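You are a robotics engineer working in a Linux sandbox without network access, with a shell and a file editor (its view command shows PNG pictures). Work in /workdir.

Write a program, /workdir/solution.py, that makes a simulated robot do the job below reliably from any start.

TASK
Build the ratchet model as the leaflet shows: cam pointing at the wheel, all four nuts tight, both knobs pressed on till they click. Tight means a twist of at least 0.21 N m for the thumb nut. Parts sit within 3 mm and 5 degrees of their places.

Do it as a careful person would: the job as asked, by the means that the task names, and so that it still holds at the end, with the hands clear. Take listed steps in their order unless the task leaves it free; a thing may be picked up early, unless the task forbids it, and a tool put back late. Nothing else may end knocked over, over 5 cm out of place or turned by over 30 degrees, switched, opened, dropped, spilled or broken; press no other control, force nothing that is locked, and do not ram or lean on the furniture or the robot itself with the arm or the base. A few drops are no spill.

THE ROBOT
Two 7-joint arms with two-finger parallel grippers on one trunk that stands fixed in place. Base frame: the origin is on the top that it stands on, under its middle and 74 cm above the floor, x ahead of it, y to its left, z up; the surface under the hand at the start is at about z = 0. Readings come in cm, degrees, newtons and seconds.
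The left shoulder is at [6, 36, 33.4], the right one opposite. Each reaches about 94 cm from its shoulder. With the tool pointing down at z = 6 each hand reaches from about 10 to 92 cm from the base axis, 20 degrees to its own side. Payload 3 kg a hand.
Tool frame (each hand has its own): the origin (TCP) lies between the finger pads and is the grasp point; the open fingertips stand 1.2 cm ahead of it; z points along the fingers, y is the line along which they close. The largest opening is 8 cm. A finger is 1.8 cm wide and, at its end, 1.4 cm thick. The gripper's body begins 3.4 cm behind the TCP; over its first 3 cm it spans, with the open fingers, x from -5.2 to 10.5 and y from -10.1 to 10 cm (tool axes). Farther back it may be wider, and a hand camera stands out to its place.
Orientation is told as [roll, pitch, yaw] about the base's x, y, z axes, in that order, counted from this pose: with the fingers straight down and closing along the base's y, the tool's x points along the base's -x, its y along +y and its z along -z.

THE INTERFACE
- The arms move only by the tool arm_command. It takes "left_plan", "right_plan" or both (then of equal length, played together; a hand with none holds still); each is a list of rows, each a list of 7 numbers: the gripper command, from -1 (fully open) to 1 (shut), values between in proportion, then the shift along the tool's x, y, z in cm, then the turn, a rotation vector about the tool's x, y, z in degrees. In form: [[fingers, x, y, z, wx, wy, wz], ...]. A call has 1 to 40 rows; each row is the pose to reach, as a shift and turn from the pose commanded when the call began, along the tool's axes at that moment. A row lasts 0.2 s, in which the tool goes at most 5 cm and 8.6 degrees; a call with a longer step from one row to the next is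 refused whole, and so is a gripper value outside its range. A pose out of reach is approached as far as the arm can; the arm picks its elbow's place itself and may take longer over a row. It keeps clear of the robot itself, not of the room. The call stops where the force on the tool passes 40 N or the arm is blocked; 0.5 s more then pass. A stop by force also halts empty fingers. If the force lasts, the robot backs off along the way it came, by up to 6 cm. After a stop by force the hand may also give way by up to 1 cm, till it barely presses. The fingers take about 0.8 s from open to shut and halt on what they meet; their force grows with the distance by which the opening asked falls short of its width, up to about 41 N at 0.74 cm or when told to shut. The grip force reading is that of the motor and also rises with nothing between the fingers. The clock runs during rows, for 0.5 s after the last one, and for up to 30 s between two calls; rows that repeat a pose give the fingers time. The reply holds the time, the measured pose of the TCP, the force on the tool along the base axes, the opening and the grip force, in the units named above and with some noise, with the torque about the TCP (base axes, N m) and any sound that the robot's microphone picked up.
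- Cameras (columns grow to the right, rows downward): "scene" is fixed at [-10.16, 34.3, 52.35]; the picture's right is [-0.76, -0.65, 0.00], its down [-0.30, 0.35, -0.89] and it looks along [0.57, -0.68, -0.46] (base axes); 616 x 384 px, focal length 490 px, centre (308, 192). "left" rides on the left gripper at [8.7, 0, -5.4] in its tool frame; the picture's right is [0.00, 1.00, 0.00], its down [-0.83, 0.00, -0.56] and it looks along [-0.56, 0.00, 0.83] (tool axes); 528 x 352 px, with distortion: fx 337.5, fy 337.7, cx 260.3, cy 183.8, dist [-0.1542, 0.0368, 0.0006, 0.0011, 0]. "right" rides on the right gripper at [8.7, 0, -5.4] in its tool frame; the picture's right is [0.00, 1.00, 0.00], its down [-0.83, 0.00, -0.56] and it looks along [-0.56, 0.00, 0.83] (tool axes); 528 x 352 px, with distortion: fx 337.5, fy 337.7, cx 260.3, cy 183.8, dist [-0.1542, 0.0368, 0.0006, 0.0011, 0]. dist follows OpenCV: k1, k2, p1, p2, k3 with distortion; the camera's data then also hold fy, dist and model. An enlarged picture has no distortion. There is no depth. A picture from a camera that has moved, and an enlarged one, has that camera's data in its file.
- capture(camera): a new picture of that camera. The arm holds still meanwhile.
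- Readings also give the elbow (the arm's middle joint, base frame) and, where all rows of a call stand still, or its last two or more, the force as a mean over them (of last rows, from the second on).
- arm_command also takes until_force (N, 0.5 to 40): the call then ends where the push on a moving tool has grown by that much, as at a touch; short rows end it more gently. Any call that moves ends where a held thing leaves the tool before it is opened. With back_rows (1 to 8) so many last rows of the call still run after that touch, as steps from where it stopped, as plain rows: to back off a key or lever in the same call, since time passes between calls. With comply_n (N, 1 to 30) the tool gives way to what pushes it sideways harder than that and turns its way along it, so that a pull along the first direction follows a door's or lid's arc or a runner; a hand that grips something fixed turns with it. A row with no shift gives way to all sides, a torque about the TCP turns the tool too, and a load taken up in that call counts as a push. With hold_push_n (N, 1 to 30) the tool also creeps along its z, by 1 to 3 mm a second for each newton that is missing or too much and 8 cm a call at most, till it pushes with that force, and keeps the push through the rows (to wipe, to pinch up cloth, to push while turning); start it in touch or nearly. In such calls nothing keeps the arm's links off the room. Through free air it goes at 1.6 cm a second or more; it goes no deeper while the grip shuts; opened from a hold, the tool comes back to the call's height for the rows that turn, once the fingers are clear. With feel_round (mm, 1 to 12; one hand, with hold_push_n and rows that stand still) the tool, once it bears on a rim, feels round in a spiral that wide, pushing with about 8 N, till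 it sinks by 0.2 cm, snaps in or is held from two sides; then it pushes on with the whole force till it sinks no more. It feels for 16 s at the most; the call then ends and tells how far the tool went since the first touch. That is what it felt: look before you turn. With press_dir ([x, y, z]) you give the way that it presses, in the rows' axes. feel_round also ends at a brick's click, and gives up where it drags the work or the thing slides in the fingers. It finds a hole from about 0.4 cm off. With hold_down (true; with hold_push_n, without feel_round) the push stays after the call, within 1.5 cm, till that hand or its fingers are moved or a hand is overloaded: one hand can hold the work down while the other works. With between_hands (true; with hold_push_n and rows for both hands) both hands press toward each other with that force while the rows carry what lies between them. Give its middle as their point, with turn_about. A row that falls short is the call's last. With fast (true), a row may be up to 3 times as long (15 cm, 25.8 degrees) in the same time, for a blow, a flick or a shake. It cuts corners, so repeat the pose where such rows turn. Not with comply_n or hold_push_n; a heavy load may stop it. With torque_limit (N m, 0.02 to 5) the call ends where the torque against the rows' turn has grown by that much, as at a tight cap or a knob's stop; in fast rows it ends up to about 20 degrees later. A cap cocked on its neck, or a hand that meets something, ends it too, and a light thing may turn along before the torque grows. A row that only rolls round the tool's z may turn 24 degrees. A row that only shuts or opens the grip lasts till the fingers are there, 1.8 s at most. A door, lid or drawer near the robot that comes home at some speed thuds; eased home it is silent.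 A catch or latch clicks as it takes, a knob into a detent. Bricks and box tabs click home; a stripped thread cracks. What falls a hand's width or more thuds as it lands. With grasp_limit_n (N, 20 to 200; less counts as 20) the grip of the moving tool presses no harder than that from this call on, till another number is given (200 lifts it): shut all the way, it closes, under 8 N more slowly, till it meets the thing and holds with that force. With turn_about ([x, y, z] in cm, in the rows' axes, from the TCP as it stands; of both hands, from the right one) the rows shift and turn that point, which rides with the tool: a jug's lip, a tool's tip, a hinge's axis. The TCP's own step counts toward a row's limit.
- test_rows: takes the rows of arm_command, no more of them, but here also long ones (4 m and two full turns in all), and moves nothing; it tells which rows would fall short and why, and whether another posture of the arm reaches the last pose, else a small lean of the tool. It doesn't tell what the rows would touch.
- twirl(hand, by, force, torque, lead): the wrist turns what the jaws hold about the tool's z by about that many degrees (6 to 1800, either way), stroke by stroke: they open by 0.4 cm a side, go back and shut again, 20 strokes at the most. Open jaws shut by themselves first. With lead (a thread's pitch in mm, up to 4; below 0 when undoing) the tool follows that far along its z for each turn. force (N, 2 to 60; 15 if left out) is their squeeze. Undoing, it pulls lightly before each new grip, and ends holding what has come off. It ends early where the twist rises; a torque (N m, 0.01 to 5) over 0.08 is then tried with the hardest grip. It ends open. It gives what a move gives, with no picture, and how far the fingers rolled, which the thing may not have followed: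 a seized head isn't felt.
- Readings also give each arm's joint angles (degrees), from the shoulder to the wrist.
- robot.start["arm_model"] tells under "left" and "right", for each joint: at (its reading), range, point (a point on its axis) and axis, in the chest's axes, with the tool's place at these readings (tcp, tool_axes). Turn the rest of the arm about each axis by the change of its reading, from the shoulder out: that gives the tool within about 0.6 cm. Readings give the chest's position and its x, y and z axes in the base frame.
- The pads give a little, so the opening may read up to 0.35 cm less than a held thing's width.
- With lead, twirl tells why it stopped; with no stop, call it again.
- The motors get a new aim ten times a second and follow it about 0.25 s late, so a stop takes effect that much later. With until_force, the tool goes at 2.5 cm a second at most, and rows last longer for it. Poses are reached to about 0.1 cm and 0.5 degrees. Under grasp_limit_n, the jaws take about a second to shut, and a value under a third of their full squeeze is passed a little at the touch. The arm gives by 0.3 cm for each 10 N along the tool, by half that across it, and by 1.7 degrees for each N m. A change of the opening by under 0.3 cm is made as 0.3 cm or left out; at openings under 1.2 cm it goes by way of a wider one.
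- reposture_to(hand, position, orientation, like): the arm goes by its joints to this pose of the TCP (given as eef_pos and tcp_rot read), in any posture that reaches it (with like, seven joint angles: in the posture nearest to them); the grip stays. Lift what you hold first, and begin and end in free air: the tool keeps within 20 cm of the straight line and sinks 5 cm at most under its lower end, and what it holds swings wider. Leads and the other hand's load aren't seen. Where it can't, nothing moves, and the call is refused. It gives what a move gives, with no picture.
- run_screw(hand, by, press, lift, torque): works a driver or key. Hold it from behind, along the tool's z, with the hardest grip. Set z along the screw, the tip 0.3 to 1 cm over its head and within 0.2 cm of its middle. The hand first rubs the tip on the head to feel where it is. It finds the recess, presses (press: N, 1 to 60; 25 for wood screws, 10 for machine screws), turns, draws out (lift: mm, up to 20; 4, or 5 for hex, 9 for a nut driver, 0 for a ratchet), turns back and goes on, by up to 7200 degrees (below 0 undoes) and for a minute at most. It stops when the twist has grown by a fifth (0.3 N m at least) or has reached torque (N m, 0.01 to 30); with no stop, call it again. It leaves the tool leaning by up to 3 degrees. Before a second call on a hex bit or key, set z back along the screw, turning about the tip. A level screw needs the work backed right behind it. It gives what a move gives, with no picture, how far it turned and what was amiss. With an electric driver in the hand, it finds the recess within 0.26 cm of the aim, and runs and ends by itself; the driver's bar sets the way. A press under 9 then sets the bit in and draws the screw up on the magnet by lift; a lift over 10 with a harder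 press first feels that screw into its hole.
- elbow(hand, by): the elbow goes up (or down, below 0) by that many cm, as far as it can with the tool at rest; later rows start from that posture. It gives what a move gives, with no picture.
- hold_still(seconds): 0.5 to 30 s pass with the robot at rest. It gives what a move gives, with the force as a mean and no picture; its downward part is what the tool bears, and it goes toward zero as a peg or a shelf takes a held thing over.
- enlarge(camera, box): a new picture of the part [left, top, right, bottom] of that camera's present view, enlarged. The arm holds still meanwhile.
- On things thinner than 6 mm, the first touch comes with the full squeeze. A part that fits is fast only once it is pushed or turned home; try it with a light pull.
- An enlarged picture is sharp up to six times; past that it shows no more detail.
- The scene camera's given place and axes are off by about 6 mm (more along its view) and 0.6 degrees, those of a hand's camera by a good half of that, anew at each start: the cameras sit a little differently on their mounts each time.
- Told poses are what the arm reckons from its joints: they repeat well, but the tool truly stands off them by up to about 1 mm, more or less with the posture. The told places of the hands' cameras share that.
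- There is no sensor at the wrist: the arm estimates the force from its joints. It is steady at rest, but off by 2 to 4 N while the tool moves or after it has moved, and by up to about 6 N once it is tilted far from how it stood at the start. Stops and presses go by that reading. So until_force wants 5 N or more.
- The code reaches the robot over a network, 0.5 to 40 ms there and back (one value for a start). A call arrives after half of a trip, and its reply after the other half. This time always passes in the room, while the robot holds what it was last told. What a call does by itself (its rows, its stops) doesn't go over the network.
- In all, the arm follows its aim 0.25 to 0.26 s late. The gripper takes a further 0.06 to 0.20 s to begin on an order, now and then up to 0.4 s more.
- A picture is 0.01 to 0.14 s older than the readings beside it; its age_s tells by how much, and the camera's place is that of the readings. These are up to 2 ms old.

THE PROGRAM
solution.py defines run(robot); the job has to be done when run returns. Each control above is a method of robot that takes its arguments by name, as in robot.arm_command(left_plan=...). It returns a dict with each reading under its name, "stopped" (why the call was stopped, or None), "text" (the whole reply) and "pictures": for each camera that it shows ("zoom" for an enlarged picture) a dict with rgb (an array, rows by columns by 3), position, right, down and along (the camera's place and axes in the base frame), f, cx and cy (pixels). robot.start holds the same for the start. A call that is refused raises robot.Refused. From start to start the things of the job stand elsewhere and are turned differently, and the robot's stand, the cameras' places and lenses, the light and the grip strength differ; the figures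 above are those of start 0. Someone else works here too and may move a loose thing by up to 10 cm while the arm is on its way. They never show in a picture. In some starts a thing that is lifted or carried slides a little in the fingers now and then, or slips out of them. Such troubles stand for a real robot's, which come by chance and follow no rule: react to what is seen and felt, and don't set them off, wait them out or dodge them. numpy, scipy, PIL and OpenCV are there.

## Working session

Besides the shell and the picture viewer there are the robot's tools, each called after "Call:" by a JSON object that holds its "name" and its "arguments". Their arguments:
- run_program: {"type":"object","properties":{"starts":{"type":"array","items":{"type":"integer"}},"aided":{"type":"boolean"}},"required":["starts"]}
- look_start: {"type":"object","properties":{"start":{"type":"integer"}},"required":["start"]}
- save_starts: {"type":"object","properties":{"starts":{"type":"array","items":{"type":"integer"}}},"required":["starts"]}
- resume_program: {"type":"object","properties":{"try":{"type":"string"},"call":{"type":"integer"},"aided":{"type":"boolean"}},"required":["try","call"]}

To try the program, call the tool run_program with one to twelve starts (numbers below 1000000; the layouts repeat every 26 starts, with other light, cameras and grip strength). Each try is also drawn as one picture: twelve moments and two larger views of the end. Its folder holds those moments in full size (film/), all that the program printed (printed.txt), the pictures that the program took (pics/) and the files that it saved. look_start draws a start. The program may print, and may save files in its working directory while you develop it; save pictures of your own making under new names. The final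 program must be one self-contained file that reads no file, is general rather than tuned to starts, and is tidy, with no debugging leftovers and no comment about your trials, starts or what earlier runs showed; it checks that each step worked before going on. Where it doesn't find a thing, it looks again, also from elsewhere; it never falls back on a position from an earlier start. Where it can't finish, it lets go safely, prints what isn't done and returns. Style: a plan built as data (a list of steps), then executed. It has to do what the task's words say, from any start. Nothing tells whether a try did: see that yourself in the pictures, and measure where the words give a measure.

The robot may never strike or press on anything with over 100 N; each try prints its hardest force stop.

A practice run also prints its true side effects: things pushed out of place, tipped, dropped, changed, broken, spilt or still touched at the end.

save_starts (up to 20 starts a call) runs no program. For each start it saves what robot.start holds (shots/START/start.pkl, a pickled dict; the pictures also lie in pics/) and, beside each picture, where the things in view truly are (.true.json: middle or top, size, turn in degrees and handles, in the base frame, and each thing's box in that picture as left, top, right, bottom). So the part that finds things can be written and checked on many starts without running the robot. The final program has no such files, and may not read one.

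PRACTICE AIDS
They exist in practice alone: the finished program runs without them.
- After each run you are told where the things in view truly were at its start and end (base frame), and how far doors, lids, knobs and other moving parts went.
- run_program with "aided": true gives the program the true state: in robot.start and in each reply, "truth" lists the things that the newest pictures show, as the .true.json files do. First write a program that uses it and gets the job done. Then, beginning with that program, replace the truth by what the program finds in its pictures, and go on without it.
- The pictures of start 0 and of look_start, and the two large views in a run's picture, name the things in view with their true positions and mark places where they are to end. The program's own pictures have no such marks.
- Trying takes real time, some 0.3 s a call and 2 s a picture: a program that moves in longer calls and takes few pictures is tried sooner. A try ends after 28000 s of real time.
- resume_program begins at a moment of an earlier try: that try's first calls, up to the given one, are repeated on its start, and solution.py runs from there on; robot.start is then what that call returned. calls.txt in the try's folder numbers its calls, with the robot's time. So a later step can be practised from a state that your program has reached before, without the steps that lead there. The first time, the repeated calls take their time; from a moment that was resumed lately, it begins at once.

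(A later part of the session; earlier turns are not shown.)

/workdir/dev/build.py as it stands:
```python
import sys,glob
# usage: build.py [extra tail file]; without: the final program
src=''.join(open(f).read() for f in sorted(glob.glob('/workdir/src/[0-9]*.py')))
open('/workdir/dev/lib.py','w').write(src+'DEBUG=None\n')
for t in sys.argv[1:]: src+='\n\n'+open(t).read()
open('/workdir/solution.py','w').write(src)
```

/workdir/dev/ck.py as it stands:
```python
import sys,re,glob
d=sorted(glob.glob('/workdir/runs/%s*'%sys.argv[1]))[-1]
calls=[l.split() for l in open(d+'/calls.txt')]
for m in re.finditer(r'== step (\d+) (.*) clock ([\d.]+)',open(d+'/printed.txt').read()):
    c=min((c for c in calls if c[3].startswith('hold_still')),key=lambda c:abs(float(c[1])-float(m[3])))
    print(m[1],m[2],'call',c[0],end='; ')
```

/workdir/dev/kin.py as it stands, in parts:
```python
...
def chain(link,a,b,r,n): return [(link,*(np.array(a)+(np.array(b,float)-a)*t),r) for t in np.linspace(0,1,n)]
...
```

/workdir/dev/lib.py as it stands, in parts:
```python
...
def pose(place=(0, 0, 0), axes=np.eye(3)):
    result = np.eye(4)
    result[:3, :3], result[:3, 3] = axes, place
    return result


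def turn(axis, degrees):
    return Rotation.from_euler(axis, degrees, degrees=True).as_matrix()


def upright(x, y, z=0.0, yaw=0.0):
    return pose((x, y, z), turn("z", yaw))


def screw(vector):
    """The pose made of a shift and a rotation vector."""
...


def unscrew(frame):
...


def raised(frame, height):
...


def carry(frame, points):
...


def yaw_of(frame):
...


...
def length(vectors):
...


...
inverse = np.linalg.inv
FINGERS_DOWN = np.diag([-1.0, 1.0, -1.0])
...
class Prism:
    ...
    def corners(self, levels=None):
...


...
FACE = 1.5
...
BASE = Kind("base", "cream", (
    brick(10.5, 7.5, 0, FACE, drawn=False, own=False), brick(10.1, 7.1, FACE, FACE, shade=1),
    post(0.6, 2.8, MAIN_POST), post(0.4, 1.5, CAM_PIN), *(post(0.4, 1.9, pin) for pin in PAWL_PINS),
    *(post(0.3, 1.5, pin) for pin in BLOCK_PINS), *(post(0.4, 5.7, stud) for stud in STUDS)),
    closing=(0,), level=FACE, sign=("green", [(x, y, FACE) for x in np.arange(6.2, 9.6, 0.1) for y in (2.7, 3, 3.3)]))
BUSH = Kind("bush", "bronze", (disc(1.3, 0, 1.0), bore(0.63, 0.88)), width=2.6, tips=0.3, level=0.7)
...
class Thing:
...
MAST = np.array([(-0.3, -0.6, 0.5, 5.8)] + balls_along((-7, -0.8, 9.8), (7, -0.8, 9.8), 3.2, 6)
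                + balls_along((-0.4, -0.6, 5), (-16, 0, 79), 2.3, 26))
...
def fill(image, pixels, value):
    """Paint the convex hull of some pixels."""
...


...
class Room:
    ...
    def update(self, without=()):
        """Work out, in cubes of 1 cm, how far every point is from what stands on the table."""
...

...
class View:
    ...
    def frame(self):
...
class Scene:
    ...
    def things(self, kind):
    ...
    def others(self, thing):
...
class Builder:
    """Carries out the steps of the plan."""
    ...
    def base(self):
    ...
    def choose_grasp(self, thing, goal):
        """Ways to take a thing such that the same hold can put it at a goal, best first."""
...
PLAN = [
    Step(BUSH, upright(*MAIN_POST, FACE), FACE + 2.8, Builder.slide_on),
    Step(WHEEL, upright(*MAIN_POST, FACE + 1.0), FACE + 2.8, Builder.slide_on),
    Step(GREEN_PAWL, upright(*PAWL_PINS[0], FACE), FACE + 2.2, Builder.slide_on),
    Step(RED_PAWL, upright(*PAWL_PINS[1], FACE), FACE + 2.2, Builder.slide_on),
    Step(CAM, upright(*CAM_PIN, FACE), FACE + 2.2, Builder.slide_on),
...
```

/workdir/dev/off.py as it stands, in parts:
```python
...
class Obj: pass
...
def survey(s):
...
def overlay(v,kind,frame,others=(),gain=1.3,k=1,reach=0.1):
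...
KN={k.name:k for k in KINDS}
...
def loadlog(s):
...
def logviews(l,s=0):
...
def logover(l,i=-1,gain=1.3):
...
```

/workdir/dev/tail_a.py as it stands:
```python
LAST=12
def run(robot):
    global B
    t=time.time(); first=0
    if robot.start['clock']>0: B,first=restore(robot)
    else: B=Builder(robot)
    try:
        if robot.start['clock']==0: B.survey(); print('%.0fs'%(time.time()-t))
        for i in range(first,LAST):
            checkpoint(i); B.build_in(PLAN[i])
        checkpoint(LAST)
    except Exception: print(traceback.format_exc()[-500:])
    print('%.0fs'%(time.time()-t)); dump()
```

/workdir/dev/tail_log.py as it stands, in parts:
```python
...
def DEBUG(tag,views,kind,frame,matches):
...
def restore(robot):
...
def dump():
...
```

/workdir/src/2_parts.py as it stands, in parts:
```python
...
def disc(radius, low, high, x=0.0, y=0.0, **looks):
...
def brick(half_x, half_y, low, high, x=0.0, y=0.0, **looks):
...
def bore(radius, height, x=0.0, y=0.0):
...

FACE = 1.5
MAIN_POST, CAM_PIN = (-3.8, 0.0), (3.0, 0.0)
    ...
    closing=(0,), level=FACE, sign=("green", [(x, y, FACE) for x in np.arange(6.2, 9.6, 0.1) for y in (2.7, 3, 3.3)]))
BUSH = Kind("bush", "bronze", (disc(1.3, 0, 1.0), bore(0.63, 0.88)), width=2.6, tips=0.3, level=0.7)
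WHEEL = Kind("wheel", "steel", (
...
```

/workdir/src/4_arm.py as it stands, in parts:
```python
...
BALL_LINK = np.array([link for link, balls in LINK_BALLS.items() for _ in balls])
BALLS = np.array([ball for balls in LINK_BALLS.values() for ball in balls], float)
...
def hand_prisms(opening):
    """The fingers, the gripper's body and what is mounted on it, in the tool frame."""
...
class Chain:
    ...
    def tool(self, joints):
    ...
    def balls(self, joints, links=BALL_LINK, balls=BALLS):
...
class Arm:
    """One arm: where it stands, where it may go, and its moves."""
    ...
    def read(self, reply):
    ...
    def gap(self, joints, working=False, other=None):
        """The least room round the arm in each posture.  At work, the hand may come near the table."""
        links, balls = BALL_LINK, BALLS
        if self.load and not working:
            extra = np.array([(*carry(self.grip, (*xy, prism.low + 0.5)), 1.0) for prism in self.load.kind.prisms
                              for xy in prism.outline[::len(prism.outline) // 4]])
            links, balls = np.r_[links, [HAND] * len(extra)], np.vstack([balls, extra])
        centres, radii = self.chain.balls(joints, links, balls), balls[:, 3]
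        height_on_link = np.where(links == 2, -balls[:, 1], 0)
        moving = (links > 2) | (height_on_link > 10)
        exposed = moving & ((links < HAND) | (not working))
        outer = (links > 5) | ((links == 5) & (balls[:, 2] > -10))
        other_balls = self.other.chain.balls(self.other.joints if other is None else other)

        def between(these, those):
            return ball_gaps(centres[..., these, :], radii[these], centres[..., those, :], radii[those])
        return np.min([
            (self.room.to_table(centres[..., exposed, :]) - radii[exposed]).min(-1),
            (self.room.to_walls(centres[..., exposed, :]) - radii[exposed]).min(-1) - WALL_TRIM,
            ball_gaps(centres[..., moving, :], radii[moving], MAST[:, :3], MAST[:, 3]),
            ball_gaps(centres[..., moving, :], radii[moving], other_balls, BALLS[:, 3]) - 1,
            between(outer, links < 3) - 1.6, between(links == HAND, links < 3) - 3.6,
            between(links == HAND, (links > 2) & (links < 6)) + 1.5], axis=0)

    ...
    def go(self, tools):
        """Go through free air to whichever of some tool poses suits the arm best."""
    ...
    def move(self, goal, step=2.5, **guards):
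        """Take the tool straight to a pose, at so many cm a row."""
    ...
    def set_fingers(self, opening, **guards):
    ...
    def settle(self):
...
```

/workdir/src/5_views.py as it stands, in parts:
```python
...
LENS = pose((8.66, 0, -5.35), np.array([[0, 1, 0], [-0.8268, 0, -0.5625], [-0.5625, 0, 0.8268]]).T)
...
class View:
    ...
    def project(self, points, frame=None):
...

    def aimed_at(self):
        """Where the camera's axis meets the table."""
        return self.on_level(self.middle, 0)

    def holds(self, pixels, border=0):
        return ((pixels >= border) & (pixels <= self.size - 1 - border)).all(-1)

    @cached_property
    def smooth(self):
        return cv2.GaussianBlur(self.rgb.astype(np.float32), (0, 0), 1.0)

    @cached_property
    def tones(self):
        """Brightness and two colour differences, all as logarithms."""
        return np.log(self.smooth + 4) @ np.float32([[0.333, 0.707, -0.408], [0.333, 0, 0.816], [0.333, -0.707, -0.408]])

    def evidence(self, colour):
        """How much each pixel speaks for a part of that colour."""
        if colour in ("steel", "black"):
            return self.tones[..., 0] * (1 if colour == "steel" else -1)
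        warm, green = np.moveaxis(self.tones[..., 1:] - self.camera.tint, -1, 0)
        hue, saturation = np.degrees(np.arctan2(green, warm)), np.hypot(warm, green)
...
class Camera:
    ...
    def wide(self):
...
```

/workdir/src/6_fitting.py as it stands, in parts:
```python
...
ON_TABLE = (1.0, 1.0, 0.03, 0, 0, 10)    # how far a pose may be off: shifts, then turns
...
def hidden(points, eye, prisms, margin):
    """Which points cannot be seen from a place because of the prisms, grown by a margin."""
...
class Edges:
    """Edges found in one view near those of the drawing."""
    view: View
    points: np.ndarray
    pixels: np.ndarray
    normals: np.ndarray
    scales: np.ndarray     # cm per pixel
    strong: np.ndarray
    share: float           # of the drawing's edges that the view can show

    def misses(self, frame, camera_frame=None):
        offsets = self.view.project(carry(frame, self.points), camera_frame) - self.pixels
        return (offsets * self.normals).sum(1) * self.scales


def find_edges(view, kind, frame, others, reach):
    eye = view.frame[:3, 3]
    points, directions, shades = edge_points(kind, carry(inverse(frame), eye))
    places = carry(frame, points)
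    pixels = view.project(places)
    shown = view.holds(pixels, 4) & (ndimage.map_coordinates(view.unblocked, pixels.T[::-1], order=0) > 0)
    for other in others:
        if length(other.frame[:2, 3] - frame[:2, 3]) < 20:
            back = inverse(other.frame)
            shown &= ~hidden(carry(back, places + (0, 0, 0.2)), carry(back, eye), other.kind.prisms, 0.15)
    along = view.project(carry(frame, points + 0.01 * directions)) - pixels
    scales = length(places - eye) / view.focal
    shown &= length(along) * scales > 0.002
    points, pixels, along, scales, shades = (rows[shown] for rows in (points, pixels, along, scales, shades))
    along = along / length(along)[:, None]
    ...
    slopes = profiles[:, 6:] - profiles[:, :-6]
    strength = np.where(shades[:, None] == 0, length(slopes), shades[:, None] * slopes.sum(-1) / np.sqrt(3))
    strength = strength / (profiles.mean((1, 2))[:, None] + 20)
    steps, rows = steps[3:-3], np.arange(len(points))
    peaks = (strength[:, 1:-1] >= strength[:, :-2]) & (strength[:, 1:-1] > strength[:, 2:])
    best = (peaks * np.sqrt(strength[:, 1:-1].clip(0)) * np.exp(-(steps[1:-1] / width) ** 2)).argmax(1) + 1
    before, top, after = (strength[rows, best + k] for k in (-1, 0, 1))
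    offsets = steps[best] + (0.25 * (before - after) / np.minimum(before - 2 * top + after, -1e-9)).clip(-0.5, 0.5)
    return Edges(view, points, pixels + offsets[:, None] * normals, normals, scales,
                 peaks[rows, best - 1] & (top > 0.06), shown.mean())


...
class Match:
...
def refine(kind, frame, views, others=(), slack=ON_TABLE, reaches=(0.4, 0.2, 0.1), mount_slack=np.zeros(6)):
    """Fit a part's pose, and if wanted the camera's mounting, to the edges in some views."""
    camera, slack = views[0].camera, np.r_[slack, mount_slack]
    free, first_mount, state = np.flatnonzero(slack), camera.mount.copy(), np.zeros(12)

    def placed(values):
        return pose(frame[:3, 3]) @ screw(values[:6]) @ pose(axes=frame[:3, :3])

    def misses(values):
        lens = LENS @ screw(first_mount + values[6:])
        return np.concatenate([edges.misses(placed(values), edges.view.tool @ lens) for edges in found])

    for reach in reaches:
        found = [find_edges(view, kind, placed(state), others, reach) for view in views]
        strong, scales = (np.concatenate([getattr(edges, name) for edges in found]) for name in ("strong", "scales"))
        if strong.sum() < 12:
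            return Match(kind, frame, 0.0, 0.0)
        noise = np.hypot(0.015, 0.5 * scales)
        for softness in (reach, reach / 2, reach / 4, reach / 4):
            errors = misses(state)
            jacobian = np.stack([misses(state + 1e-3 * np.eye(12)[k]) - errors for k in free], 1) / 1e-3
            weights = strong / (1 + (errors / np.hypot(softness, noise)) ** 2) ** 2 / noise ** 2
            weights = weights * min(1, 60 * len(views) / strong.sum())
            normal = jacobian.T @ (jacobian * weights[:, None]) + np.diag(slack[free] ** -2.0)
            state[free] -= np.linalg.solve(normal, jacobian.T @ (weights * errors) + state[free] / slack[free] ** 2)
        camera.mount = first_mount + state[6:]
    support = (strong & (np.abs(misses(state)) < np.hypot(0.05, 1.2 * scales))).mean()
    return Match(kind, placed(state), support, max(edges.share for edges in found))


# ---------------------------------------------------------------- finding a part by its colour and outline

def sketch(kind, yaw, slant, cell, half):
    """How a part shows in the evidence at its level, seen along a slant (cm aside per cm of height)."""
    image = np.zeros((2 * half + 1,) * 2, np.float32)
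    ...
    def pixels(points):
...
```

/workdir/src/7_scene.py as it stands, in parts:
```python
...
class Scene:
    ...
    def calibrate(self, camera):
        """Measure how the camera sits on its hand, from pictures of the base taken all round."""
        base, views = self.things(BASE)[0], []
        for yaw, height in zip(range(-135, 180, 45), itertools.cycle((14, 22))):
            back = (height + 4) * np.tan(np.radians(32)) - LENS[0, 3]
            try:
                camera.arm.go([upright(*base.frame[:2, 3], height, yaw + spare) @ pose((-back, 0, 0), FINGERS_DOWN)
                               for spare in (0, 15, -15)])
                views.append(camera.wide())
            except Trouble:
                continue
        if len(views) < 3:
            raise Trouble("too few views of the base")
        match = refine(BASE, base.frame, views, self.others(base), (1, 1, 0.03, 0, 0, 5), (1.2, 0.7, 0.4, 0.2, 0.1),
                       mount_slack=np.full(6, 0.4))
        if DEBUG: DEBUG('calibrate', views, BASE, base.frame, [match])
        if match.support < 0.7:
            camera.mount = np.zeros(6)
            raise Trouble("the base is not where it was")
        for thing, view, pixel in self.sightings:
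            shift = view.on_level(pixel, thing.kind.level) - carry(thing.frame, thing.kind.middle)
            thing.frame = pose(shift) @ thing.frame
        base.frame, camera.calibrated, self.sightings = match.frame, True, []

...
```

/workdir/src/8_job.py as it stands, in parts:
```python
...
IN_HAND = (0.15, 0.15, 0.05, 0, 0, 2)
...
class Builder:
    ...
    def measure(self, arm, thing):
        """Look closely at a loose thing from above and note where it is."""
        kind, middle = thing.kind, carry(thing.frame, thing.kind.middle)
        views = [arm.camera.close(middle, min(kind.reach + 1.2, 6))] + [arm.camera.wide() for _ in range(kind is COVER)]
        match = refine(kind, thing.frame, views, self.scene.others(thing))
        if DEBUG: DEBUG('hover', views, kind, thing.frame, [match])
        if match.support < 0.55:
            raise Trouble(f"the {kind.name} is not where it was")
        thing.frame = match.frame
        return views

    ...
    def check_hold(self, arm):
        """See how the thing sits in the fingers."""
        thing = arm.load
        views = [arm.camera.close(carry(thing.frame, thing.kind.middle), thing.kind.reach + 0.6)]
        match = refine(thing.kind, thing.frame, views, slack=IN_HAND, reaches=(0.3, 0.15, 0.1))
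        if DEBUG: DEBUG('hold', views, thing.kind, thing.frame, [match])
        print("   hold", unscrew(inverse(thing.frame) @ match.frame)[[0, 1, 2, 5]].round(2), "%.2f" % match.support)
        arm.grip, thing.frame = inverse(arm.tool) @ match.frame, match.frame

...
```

```bash
cd /workdir; tail -25 runs/017_start7/calls.txt | tr '\n' ';'; cat > dev/t2.py <<'E'
from off import *
a=pickle.load(open('/workdir/runs/013_start7/survey.pkl','rb')); b=pickle.load(open('/workdir/runs/017_start7/survey.pkl','rb'))
for i in (0,1):
    x,y=[cv2.imdecode(g[i][0]['png'],0).astype('f4') for g in (a,b)]
    print(unscrew(inverse(a[i][0]['tool'])@b[i][0]['tool']), cv2.phaseCorrelate(x,y), x.mean(), y.mean(), a[i][0]['focal'], b[i][0]['focal'])
E
cd dev; python3 t2.py
```

```text
104 86.0 s enlarge;105 86.1 s enlarge;106 86.1 s enlarge;107 86.2 s enlarge;108 90.3 s reposture_to;109 91.4 s hold_still;110 91.4 s enlarge;111 93.2 s reposture_to;112 94.3 s hold_still;113 94.3 s enlarge;114 95.6 s reposture_to;115 96.6 s hold_still;116 96.7 s enlarge;117 98.6 s reposture_to;118 99.7 s hold_still;119 99.7 s enlarge;120 101.5 s reposture_to;121 102.5 s hold_still;122 102.5 s enlarge;123 110.0 s reposture_to;124 111.1 s hold_still;125 111.1 s enlarge;126 112.2 s reposture_to;127 113.3 s hold_still;128 113.3 s enlarge;[-0.05 -0.02  0.06  0.16 -0.12 -0.06] ((0.4530485766695165, -0.20211549177270172), 0.9448434564409923) 107.98301 108.57895 565.0 565.0
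[-0.   -0.    0.05 -0.01 -0.19  0.18] ((0.05331698546297048, -0.6356190602476772), 0.9722474352714947) 97.64401 98.81516 565.0 565.0
```

```bash
cd /workdir; cat >> dev/off.py <<'E'
def builder(run,step=None):
    d=sorted(glob.glob('/workdir/runs/%s*'%run))[-1]; s=int(d.split('start')[-1])
    c=loadlog(d) if step is None else [c for c in pickle.load(open(d+'/ckpt.pkl','rb')) if c['step']==step][0]
    r=Obj(); r.start=pickle.load(open(f'/workdir/shots/{s%26}/start.pkl','rb')); r.Refused=RuntimeError
    B=Builder(r); B.room.things=[Thing(KN[n],f,s,seat) for n,f,s,seat in c['things']]; B.room.walls=c['walls']; B.room.fixtures=c['fixtures']
    for a in B.arms: a.joints=a.rest.copy()
    B.room.update(); return B
def rundir(run): return sorted(glob.glob('/workdir/runs/%s*'%run))[-1]
E
cat > dev/t2.py <<'E'
from off import *
B=builder('017',0); th=B.scene.things(BUSH)[0]
t=time.time(); arm,ap=next(B.choose_grasp(th,B.base.frame@PLAN[0].seat)); print(time.time()-t,arm.side,ap.hover,ap.cost,yaw_of(ap.tool))
c=arm.chain.balls(ap.hover); o=arm.other.chain.balls(arm.other.rest); r=BALLS[:,3]
d=length(c[:,None]-o[None])-r[:,None]-r[None]
print(sorted((round(float(d[BALL_LINK==a][:,BALL_LINK==b].min()),1),a,b) for a in range(9) for b in range(9))[:5])
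d=length(c[:,None]-MAST[None,:,:3])-r[:,None]-MAST[None,:,3]; print([round(float(d[BALL_LINK==a].min()),1) for a in range(9)])
E
cd dev; python3 t2.py
```

```text
0.32479119300842285 left [ -78.14   31.38    1.2  -107.3    -0.94  138.66   56.82] 24.00088038272734 1.7693877551746362
[(3.1, 7, 2), (3.5, 6, 2), (4.9, 7, 1), (5.3, 5, 2), (5.4, 8, 1)]
[20.4, 28.2, 23.5, 22.1, 11.3, 16.1, 27.9, 24.1, 17.2]
```

```bash
cd /workdir; python3 - <<'E'
p='src/4_arm.py'; s=open(p).read()
s=s.replace("MAST[:, :3], MAST[:, 3]),\n","MAST[:, :3], MAST[:, 3]) - 1.6,\n").replace("other_balls, BALLS[:, 3]) - 1,","other_balls, BALLS[:, 3]) - 3.6,")
open(p,'w').write(s)
p='src/7_scene.py'; s=open(p).read()
s=s.replace("""        for yaw, height in zip(range(-135, 180, 45), itertools.cycle((14, 22))):""","""        for yaw, (height, aside) in zip(range(-135, 180, 45), itertools.cycle(((14, 0), (22, 8), (22, -8)))):""")
s=s.replace("pose((-back, 0, 0), FINGERS_DOWN)","pose((-back, aside, 0), FINGERS_DOWN)")
open(p,'w').write(s)
E
python3 dev/build.py dev/tail_log.py dev/tail_a.py; python3 dev/ck.py 017; cd dev; python3 t2.py
```

```text
0 bush call 97; 0.6970939636230469 left [ -57.67   32.79  -18.45 -107.62   -3.25  139.02   47.35] 35.85006097666907 16.76938775517465
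[(4.3, 7, 2), (6.4, 7, 1), (7.2, 8, 1), (7.6, 6, 2), (8.5, 5, 2)]
[20.4, 27.5, 24.8, 26.2, 16.6, 21.3, 28.6, 25.4, 16.8]
```

Call:
{"name": "resume_program", "arguments": {"try": "017_start7", "call": 97}}

```text
start 7: the program ran to its end; ended at 84 s after 6 calls; force stops 0; side effects: none; picture: runs/018_start7/film.png
truly, at the start (base frame, cm): ratchet model base middle [30.5, -10.0, 3.7], turned -91.0 degrees; wide bronze bush middle [20.0, -26.0, 0.5], turned 1.0 degrees; toothed ratchet wheel middle [18.9, 9.6, 2.5], turned -116.0 degrees; green model pawl middle [32.1, -34.5, 1.1], turned -17.0 degrees; red model pawl middle [49.4, -37.2, 1.1], turned -95.0 degrees; yellow selector cam middle [27.6, 26.4, 2.9], turned -44.0 degrees; black spring block middle [17.6, -3.6, 1.1], turned -136.0 degrees; black spring block middle [11.6, -15.3, 1.1], turned 71.0 degrees; cover spacer middle [39.8, -40.1, 1.9], turned -46.0 degrees; cover spacer middle [42.2, -20.1, 1.9], turned -131.0 degrees; cover spacer middle [43.3, -9.1, 1.9], turned -157.0 degrees; cover spacer middle [26.8, -25.6, 1.9], turned -16.0 degrees; clear model cover middle [43.0, 14.5, 1.2], turned -94.0 degrees; thumb nut middle [43.9, -30.0, 0.8], turned -27.0 degrees; thumb nut middle [24.8, -34.6, 0.8], turned -146.0 degrees; thumb nut middle [36.3, -27.6, 0.8], turned 66.0 degrees
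truly, at the end (base frame, cm): ratchet model base middle [30.5, -10.0, 3.7], turned -91.0 degrees; wide bronze bush middle [20.0, -26.0, 0.5], turned 1.0 degrees; toothed ratchet wheel middle [18.9, 9.6, 2.5], turned -116.0 degrees; red model pawl middle [49.4, -37.2, 1.1], turned -95.0 degrees; yellow selector cam middle [27.6, 26.4, 2.9], turned -44.0 degrees; black spring block middle [17.6, -3.6, 1.1], turned -136.0 degrees; black spring block middle [11.6, -15.3, 1.1], turned 71.0 degrees; cover spacer middle [42.2, -20.1, 1.9], turned -131.0 degrees; cover spacer middle [43.3, -9.1, 1.9], turned -157.0 degrees; cover spacer middle [26.8, -25.6, 1.9], turned -16.0 degrees; clear model cover middle [43.0, 14.5, 1.2], turned -94.0 degrees; thumb nut middle [24.8, -34.6, 0.8], turned -146.0 degrees; thumb nut middle [33.1, -45.5, 0.8], turned 2.0 degrees; big purple knob middle [43.9, -3.2, 1.6], turned -62.0 degrees; small yellow knob middle [48.9, -23.8, 1.1], turned -65.0 degrees; model leaflet middle [62.4, -12.0, 13.3], turned -90.0 degrees
== step 0 bush clock 74.9
Traceback (most recent call last):
  File "solution.py", line 1360, in run
    checkpoint(i); B.build_in(PLAN[i])
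                   ~~~~~~~~~~^^^^^^^^^
  File "solution.py", line 1288, in build_in
    self.take(arm, thing, approach)
    ~~~~~~~~~^^^^^^^^^^^^^^^^^^^^^^
  File "solution.py", line 1196, in take
    views = self.measure(arm, thing)
  File "solution.py", line 1186, in measure
    raise Trouble(f"the {kind.name} is not where it was")
<run_path>.Trouble: the bush is not where it was

4s
```

```bash
cd /workdir; tail -8 runs/018_start7/calls.txt | tr '\n' ';'; cat > dev/lo.py <<'E'
# lo.py RUN tag[,tag] [kind] [first] [count] : montage of logged views
from off import *
D=loadlog(rundir(sys.argv[1])); tags=sys.argv[2].split(','); kind=sys.argv[3] if len(sys.argv)>3 else ''
L=[l for l in D['log'] if (l['tag'] in tags or tags==['all']) and (kind in l['kind'] or kind=='-')]
a=int(sys.argv[4]) if len(sys.argv)>4 else 0; n=int(sys.argv[5]) if len(sys.argv)>5 else 6
ims=[cv2.resize(logover(l),(528,352)) for l in L[a:][:n]]; print(len(L),[l['views'][0]['side'] for l in L[a:][:n]])
c=min(3,len(ims)) if len(ims)!=4 else 2
while len(ims)%c: ims.append(ims[0]*0)
cv2.imwrite('/workdir/v/a.png',np.vstack([np.hstack(ims[i:i+c]) for i in range(0,len(ims),c)]))
E
cd dev; python3 lo.py 018 all
```

```text
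96 71.2 s enlarge;97 73.7 s hold_still;98 74.9 s hold_still;99 77.0 s reposture_to;100 81.6 s reposture_to;101 83.2 s reposture_to;102 84.1 s arm_command;103 84.1 s enlarge;1 ['right']
```

View /workdir/v/a.png

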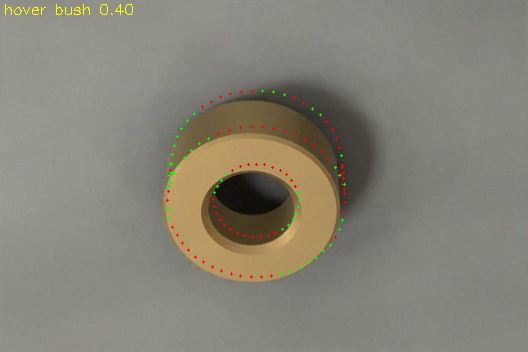

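```bash
cd /workdir; python3 - <<'E'
p='src/6_fitting.py'; s=open(p).read()
s=s.replace("""    share: float           # of the drawing's edges that the view can show
""","""    share: float           # of the drawing's edges that the view can show
    votes: np.ndarray      # for an edge at each half pixel across the drawing's
""")
s=s.replace("""    return Edges(view, points, pixels + offsets[:, None] * normals, normals, scales,
                 peaks[rows, best - 1] & (top > 0.06), shown.mean())
""","""    votes = ndimage.grey_dilation(peaks * np.sqrt(strength[:, 1:-1].clip(0.03, 0.25) - 0.03), size=(1, 5))
    return Edges(view, points, pixels + offsets[:, None] * normals, normals, scales,
                 peaks[rows, best - 1] & (top > 0.06), shown.mean(), ndimage.gaussian_filter1d(votes, 2, mode="constant"))


def best_shift(kind, frame, views, others, reach):
    \"\"\"The pose, shifted and turned on its level within a reach, at which most of a part's edges are met.\"\"\"
    along = np.linspace(-reach, reach, 25)
    turns = np.degrees(along[::2] / kind.reach) if kind.closing else [0]
    trials = np.array([(x, y, 0, 0, 0, yaw) for x in along for y in along for yaw in turns])
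    scores = -1e-3 * length(trials)
    for edges in (find_edges(view, kind, frame, others, 1.5 * reach) for view in views):
        rates = np.array([edges.misses(nudged(frame, 0.01 * unit)) - edges.misses(frame) for unit in np.eye(6)])
        count = edges.votes.shape[1]
        index = np.rint(count / 2 - 0.5 + 200 * trials @ rates / edges.scales).astype(int).clip(0, count - 1)
        scores += edges.votes[np.arange(len(edges.points)), index].sum(1)
    return nudged(frame, trials[scores.argmax()])


def nudged(frame, change):
    \"\"\"A pose shifted along the base's axes and turned about its own origin.\"\"\"
    return pose(frame[:3, 3]) @ screw(change) @ pose(axes=frame[:3, :3])
""")
s=s.replace("""    def placed(values):
        return pose(frame[:3, 3]) @ screw(values[:6]) @ pose(axes=frame[:3, :3])
""","""    def placed(values):
        return nudged(frame, values[:6])
""")
s=s.replace("""    return Match(kind, placed(state), support, max(edges.share for edges in found))
""","""    return Match(kind, placed(state), support, max(edges.share for edges in found))


def locate(kind, frame, views, others=(), reach=0.6, slack=ON_TABLE):
    \"\"\"Measure a part that lies within a reach of where it is thought to be.\"\"\"
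    return refine(kind, best_shift(kind, frame, views, others, reach), views, others, slack, (0.15, 0.1))
""")
open(p,'w').write(s)
E
python3 dev/build.py; cat > dev/t2.py <<'E'
from off import *
l=loadlog(rundir('018'))['log'][0]; vs=logviews(l); rng=np.random.default_rng(0)
for i in range(6):
    t=time.time(); m=locate(BUSH,nudged(l['frame'],np.r_[rng.normal(0,.15,2),0,0,0,0]),vs); print(l['frame'][:3,3],m.frame[:3,3],m.support,time.time()-t)
m=locate(BUSH,m.frame,vs,slack=(1,1,1,0,0,1)); print(m.frame[:3,3],m.support)
cv2.imwrite('/workdir/v/a.png',overlay(vs[0],BUSH,m.frame,k=2))
E
cd dev; python3 t2.py
```

```text
[ 20.35 -26.21   0.  ] [ 19.99 -26.09  -0.  ] 0.959349593495935 0.036350250244140625
[ 20.35 -26.21   0.  ] [ 19.99 -26.09  -0.  ] 0.967479674796748 0.026719331741333008
[ 20.35 -26.21   0.  ] [ 19.99 -26.09  -0.  ] 0.9512195121951219 0.028075695037841797
[ 20.35 -26.21   0.  ] [ 19.99 -26.09  -0.  ] 0.959349593495935 0.028251171112060547
[ 20.35 -26.21   0.  ] [ 19.99 -26.09  -0.  ] 0.9512195121951219 0.029274463653564453
[ 20.35 -26.21   0.  ] [ 19.99 -26.09  -0.  ] 0.967479674796748 0.027456283569335938
[ 19.9  -26.11  -0.14] 0.9512195121951219
```

View /workdir/v/a.png

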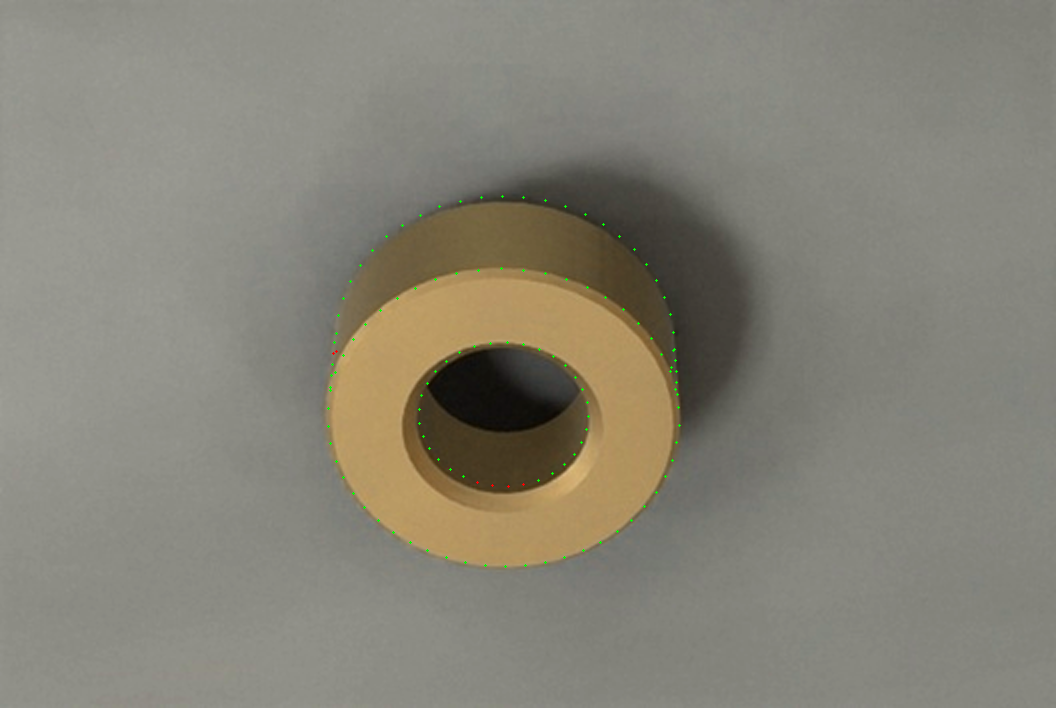

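```bash
cd /workdir; python3 - <<'E'
p='src/8_job.py'; s=open(p).read()
s=s.replace("match = refine(kind, thing.frame, views, self.scene.others(thing))","match = locate(kind, thing.frame, views, self.scene.others(thing))")
s=s.replace("match = refine(thing.kind, thing.frame, views, slack=IN_HAND, reaches=(0.3, 0.15, 0.1))","match = locate(thing.kind, thing.frame, views, reach=0.3, slack=IN_HAND)")
open(p,'w').write(s)
p='src/2_parts.py'; s=open(p).read()
s=s.replace("(disc(1.3, 0, 1.0), bore(0.63, 0.88))","(disc(1.3, 0.05, 0.95), bore(0.63, 0.88))")
open(p,'w').write(s)
E
python3 dev/build.py dev/tail_log.py dev/tail_a.py
```

```text
(no output)
```

Call:
{"name": "resume_program", "arguments": {"try": "017_start7", "call": 97}}

```text
start 7: the program ran to its end; ended at 97 s after 16 calls; force stops 0; side effects: rm bush is still touched; picture: runs/019_start7/film.png
truly, at the start (base frame, cm): ratchet model base middle [30.5, -10.0, 3.7], turned -91.0 degrees; wide bronze bush middle [20.0, -26.0, 0.5], turned 1.0 degrees; toothed ratchet wheel middle [18.9, 9.6, 2.5], turned -116.0 degrees; green model pawl middle [32.1, -34.5, 1.1], turned -17.0 degrees; red model pawl middle [49.4, -37.2, 1.1], turned -95.0 degrees; yellow selector cam middle [27.6, 26.4, 2.9], turned -44.0 degrees; black spring block middle [17.6, -3.6, 1.1], turned -136.0 degrees; black spring block middle [11.6, -15.3, 1.1], turned 71.0 degrees; cover spacer middle [39.8, -40.1, 1.9], turned -46.0 degrees; cover spacer middle [42.2, -20.1, 1.9], turned -131.0 degrees; cover spacer middle [43.3, -9.1, 1.9], turned -157.0 degrees; cover spacer middle [26.8, -25.6, 1.9], turned -16.0 degrees; clear model cover middle [43.0, 14.5, 1.2], turned -94.0 degrees; thumb nut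 middle [43.9, -30.0, 0.8], turned -27.0 degrees; thumb nut middle [24.8, -34.6, 0.8], turned -146.0 degrees; thumb nut middle [36.3, -27.6, 0.8], turned 66.0 degrees
truly, at the end (base frame, cm): ratchet model base middle [30.5, -10.0, 3.7], turned -91.0 degrees; wide bronze bush middle [28.0, -11.8, 12.8], turned 15.0 degrees; toothed ratchet wheel middle [18.9, 9.6, 2.5], turned -116.0 degrees; green model pawl middle [32.1, -34.5, 1.1], turned -17.0 degrees; yellow selector cam middle [27.6, 26.4, 2.9], turned -44.0 degrees; black spring block middle [17.6, -3.6, 1.1], turned -136.0 degrees; black spring block middle [11.6, -15.3, 1.1], turned 71.0 degrees; cover spacer middle [26.8, -25.6, 1.9], turned -16.0 degrees; clear model cover middle [43.0, 14.5, 1.2], turned -94.0 degrees; thumb nut middle [24.8, -34.6, 0.8], turned -146.0 degrees; thumb nut middle [36.3, -27.6, 0.8], turned 66.0 degrees; thumb nut middle [33.1, -45.5, 0.8], turned 2.0 degrees; big purple knob middle [43.9, -3.2, 1.6], turned -62.0 degrees; model leaflet middle [62.4, -12.0, 13.3], turned -90.0 degrees
== step 0 bush clock 74.9
  bush right width 2.48 cost 27 support 0.90 z 0.11
   hold [0. 0. 0. 0.] 0.00
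 step)
  File "solution.py", line 1274, in bring
    arm.travel(approach.hover)
    ~~~~~~~~~~^^^^^^^^^^^^^^^^
  File "solution.py", line 507, in travel
    reply = self.call("reposture_to", hand=self.side, position=tool[:3, 3].tolist(),
                      orientation=angles.tolist(), like=like.tolist())
  File "solution.py", line 530, in call
    raise Trouble(f"{control} was refused: {refusal}") from refusal
<run_path>.Trouble: reposture_to was refused: it found no way there; nothing moved

8s
```

```bash
cd /workdir; tail -17 runs/019_start7/calls.txt | tr '\n' ';'; cd dev; python3 lo.py 019 all; python3 - <<'E'
from off import *
D=loadlog(rundir('019')); print(D['joints']); print(D['log'][-1]['views'][0]['joints'])
E
```

```text
96 71.2 s enlarge;97 73.7 s hold_still;98 74.9 s hold_still;99 77.0 s reposture_to;100 81.6 s reposture_to;101 83.2 s reposture_to;102 84.1 s arm_command;103 84.2 s enlarge;104 85.6 s arm_command;105 86.7 s arm_command;106 90.5 s arm_command;107 90.5 s enlarge;108 91.5 s arm_command;109 92.8 s arm_command;110 94.6 s arm_command;111 94.7 s enlarge;112 96.5 s reposture_to;3 ['right', 'right', 'right']
[  85.9    2.3  -54.9 -152.  -139.2  199.4    3.2]
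[  94.     7.   -67.9 -159.1 -164.   211.2   39.2]
```

View /workdir/v/a.png

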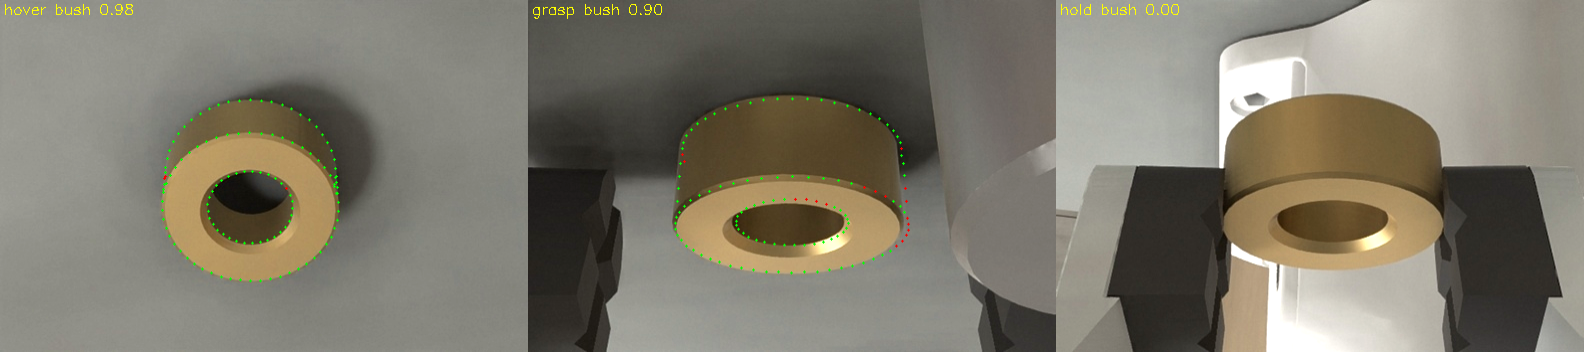

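```bash
cd /workdir; python3 - <<'E'
p='src/5_views.py'; s=open(p).read()
s=s.replace('''    @cached_property
    def unblocked(self):
        """1 where the robot itself is not in the picture."""
        mask, frame, arm = np.ones(self.size[::-1], np.float32), self.frame, self.camera.arm
        for prism in hand_prisms(self.opening)[:6]:
            fill(mask, self.project(carry(self.tool, prism.corners() * (1.1, 1, 1))), 0)
''','''    @cached_property
    def unblocked(self):
        """1 where the robot itself is not in the picture."""
        mask, frame, arm = np.ones(self.size[::-1], np.float32), self.frame, self.camera.arm
        for prism in hand_prisms(self.opening)[:6]:
            fill(mask, self.project(carry(self.tool, prism.corners() * (1.1, 1, 1))), 0)
''')
open(p,'w').write(s)
p='src/6_fitting.py'; s=open(p).read()
s=s.replace("""    shown = view.holds(pixels, 4) & (ndimage.map_coordinates(view.unblocked, pixels.T[::-1], order=0) > 0)
""","""    in_tool = carry(inverse(view.tool), np.vstack([places, eye]))
    shown = view.holds(pixels, 4) & ~hidden(in_tool[:-1], in_tool[-1], hand_prisms(view.opening)[:6], 0.1)
""")
open(p,'w').write(s)
E
cat >> dev/tail_log.py <<'E'
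REF=[]
_call=Arm.call
def _c(self,control,**a):
    q0=self.joints.copy()
    try: r=_call(self,control,**a); ok=True; return r
    except Trouble: ok=False; raise
    finally:
        if control=='reposture_to':
            REF.append((self.side,q0,np.array(a['like'])*self.chain.signs+self.chain.zeros,self.joints.copy(),self.other.joints.copy(),ok)); pickle.dump(REF,open('ref.pkl','wb'))
Arm.call=_c
E
cat > dev/tail_p.py <<'E'
def run(robot):
    global B
    B,first=restore(robot); arm=B.arms[0]; base=B.base; rng=np.random.default_rng(0); views=[]
    for i in range(36):
        yaw=rng.uniform(0,360); lean=rng.choice([0,0,-30,15]); roll=rng.choice([0,0,20,-20]); d=rng.uniform(19,34)
        R=turn('z',yaw)@turn('y',lean)@turn('x',roll)@FINGERS_DOWN; cam=pose(axes=R)@LENS
        tgt=base.frame[:3,3]+np.r_[rng.uniform(-5,5,2),1.5]; cam[:3,3]=tgt-d*cam[:3,2]; tool=cam@inverse(LENS)
        if tool[2,3]<11: continue
        try: arm.go([tool]); views.append(arm.camera.wide())
        except Trouble as e: print(i,str(e)[:40])
    DEBUG('calibrate',views,BASE,base.frame,[])
    arm.go([upright(*base.frame[:2,3],14,y)@pose(axes=FINGERS_DOWN) for y in (0,)]); arm.set_fingers(0); 
    for p in [(-7,0,FACE),(0,0,FACE),(-14.5,0,0),(14,0,0)]:
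        p=carry(base.frame,p); T=pose(p+(0,0,10),FINGERS_DOWN); arm.move(raised(T,2)); arm.move(raised(T,-8))
        r=arm.move(raised(T,-9.6),step=.1,until_force=6); arm.settle(); print(p,arm.tool[:3,3],arm.force,r['stopped'])
        arm.move(raised(arm.tool,-.2),step=.1); arm.settle(); print('    ',arm.tool[:3,3],arm.force); arm.move(raised(T,2))
    dump()
E
python3 dev/build.py dev/tail_log.py dev/tail_p.py
```

```text
(no output)
```

Call:
{"name": "resume_program", "arguments": {"try": "017_start7", "call": 97}}

```text
start 7: the program ran to its end; ended at 257 s after 112 calls; force stops 0; side effects: none; picture: runs/020_start7/film.png
truly, at the start (base frame, cm): ratchet model base middle [30.5, -10.0, 3.7], turned -91.0 degrees; wide bronze bush middle [20.0, -26.0, 0.5], turned 1.0 degrees; toothed ratchet wheel middle [18.9, 9.6, 2.5], turned -116.0 degrees; green model pawl middle [32.1, -34.5, 1.1], turned -17.0 degrees; red model pawl middle [49.4, -37.2, 1.1], turned -95.0 degrees; yellow selector cam middle [27.6, 26.4, 2.9], turned -44.0 degrees; black spring block middle [17.6, -3.6, 1.1], turned -136.0 degrees; black spring block middle [11.6, -15.3, 1.1], turned 71.0 degrees; cover spacer middle [39.8, -40.1, 1.9], turned -46.0 degrees; cover spacer middle [42.2, -20.1, 1.9], turned -131.0 degrees; cover spacer middle [43.3, -9.1, 1.9], turned -157.0 degrees; cover spacer middle [26.8, -25.6, 1.9], turned -16.0 degrees; clear model cover middle [43.0, 14.5, 1.2], turned -94.0 degrees; thumb nut middle [43.9, -30.0, 0.8], turned -27.0 degrees; thumb nut middle [24.8, -34.6, 0.8], turned -146.0 degrees; thumb nut middle [36.3, -27.6, 0.8], turned 66.0 degrees
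truly, at the end (base frame, cm): ratchet model base middle [30.5, -10.0, 3.7], turned -91.0 degrees; wide bronze bush middle [20.0, -26.0, 0.5], turned 1.0 degrees; toothed ratchet wheel middle [18.9, 9.6, 2.5], turned -116.0 degrees; green model pawl middle [32.1, -34.5, 1.1], turned -17.0 degrees; red model pawl middle [49.4, -37.2, 1.1], turned -95.0 degrees; yellow selector cam middle [27.6, 26.4, 2.9], turned -44.0 degrees; black spring block middle [17.6, -3.6, 1.1], turned -136.0 degrees; black spring block middle [11.6, -15.3, 1.1], turned 71.0 degrees; cover spacer middle [39.8, -40.1, 1.9], turned -46.0 degrees; cover spacer middle [42.2, -20.1, 1.9], turned -131.0 degrees; cover spacer middle [43.3, -9.1, 1.9], turned -157.0 degrees; cover spacer middle [26.8, -25.6, 1.9], turned -16.0 degrees; clear model cover middle [43.0, 14.5, 1.2], turned -94.0 degrees; thumb nut middle [43.9, -30.0, 0.8], turned -27.0 degrees; thumb nut middle [24.8, -34.6, 0.8], turned -146.0 degrees; thumb nut middle [36.3, -27.6, 0.8], turned 66.0 degrees
1 out of reach
2 out of reach
3 out of reach
17 out of reach
21 out of reach
[30.58 -3.07  1.67] [30.62 -2.98  2.8 ] [-1.   0.2  1.7] stopped in row 13 (right hand): the force on the tool changed by as much as was asked; the commanded pose now lies on the row's line, as far along as the tool got
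     [30.62 -2.98  2.79] [-2.2 -1.4  7.4]
[ 30.35 -10.07   1.67] [ 30.39 -10.04   2.81] [-0.1  2.4  0.5] stopped in row 12 (right hand): the force on the tool changed by as much as was asked; the commanded pose now lies on the row's line, as far along as the tool got
     [ 30.4  -10.03   2.81] [-1.2  1.   6.5]
[30.83  4.42  0.17] [30.88  4.4   1.19] [-2.   0.2  1.1] stopped in row 13 (right hand): the force on the tool changed by as much as was asked; the commanded pose now lies on the row's line, as far along as the tool got
     [30.88  4.4   1.19] [-2.6 -1.6  6.4]
[ 29.89 -24.06   0.17] [ 29.88 -24.06   1.18] [-0.6 -0.4  3. ] stopped in row 14 (right hand): the force on the tool changed by as much as was asked; the commanded pose now lies on the row's line, as far along as the tool got
     [ 29.88 -24.06   1.18] [-1.4  0.4 10.2]
```

```bash
cd /workdir; sed -i 's/^FACE = 1.5/FACE = 1.6/' src/2_parts.py; python3 dev/build.py; cat > dev/t2.py <<'E'
from off import *
from dataclasses import replace
l=loadlog(rundir('020'))['log'][0]; vs=logviews(l); cam=vs[0].camera; print(len(vs))
oth=[Thing(KN[n],f) for n,f in l['things'] if n!='base']
fr=l['frame'].copy(); fr[2,3]=0
def mk(a,b): return replace(BASE,prisms=(BASE.prisms[0],brick(a,b,FACE,FACE,shade=1))+BASE.prisms[2:])
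for a,b in [(10.1,7.1),(10.05,7.05),(10.15,7.15),(10.2,7.2)]:
    cam.mount=np.zeros(6); k=mk(a,b)
    m=refine(k,fr,vs,oth,(1,1,.5,.1,.1,5),(1.0,.5,.2,.1),mount_slack=np.full(6,.4))
    E=[find_edges(v,k,m.frame,oth,.15) for v in vs]
    r=np.concatenate([e.misses(m.frame)[e.strong] for e in E]); P=np.vstack([e.points[e.strong] for e in E])
    print(a,b,m.frame[:3,3],unscrew(m.frame)[3:],cam.mount,'%.3f'%m.support,'mad %.4f'%np.median(np.abs(r)),'x-sides %.3f y-sides %.3f'%(np.median(r[np.abs(P[:,0])>a-.01]),np.median(r[np.abs(P[:,1])>b-.01])))
k=mk(10.1,7.1); cam.mount=np.zeros(6); m=refine(k,fr,vs,oth,(1,1,.5,.1,.1,5),(1.0,.5,.2,.1),mount_slack=np.full(6,.4))
for v in vs[:14]:
    mm=refine(k,m.frame,[v],oth,(.5,.5,.5,.3,.3,2),(.3,.1)); print(unscrew(inverse(m.frame)@mm.frame),'%.2f'%mm.shown,v.joints.round(0))
E
cd dev; python3 t2.py
```

```text
26
10.1 7.1 [ 30.37 -10.09  -0.  ] [ -0.09   0.03 -91.52] [ 0.05 -0.05  0.15 -0.1  -0.33  0.19] 0.969 mad 0.0251 x-sides -0.001 y-sides 0.000
10.05 7.05 [ 30.37 -10.08   0.01] [ -0.14   0.02 -91.45] [ 0.03 -0.02  0.28 -0.08 -0.3   0.16] 0.960 mad 0.0274 x-sides 0.000 y-sides 0.015
10.15 7.15 [ 30.36 -10.09  -0.  ] [ -0.08   0.05 -91.57] [ 0.08 -0.06  0.   -0.11 -0.38  0.22] 0.971 mad 0.0294 x-sides -0.000 y-sides -0.010
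10.2 7.2 [ 30.35 -10.1   -0.01] [ -0.05   0.04 -91.58] [ 0.12 -0.07 -0.14 -0.12 -0.42  0.22] 0.960 mad 0.0383 x-sides 0.001 y-sides -0.021
[ 0.02  0.01 -0.04 -0.06 -0.08 -0.06] 1.00 [  16.  -38.   45. -167.   36.  132.   63.]
[ 0.15 -0.    0.04  0.01 -0.35  0.05] 1.00 [  -9.  -51.   46. -174.   65.  136. -111.]
[ 0.12  0.04  0.06  0.05 -0.31  0.08] 1.00 [   5.  -26.   23. -160.   14.  135.  -52.]
[-0.    0.    0.01  0.13 -0.04  0.01] 1.00 [  43.  -11.    1. -154.    0.  143. -117.]
[ 0.   -0.    0.02  0.03 -0.11  0.02] 1.00 [  29.  -23.   42. -160.   23.  140.  134.]
[ 0.07  0.01  0.03  0.03 -0.1   0.01] 1.00 [   4.  -38.   61. -154.   42.  125.  153.]
[ 0.09  0.01 -0.08  0.1  -0.21  0.02] 1.00 [  11.  -40.   36. -163.   20.  113.   18.]
[-0.05 -0.02 -0.01 -0.07  0.04  0.11] 0.95 [  41.  -10.    5. -165.  -34.  154.  -24.]
[ 0.15 -0.01 -0.04 -0.05 -0.01 -0.13] 1.00 [ -14.  -65.   61. -163.   69.  112.  160.]
[-0.04 -0.02  0.02 -0.05 -0.01  0.03] 1.00 [ -41.  -21.   72. -153.   67.  132.  154.]
[-0.03  0.05  0.05  0.03 -0.02  0.04] 1.00 [ -50.  -21.   94. -128.   -0.  116.  -64.]
[ 0.01 -0.01  0.01 -0.02  0.03 -0.01] 1.00 [ -24.  -29.   77. -150.   42.  135.  152.]
[-0.01  0.03 -0.01  0.03 -0.08  0.  ] 1.00 [  23.  -30.   39. -157.   24.  130.  102.]
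[-0.03  0.08  0.03 -0.03 -0.05 -0.13] 1.00 [  21.   -9.   11. -148.    2.  138.  -99.]
```

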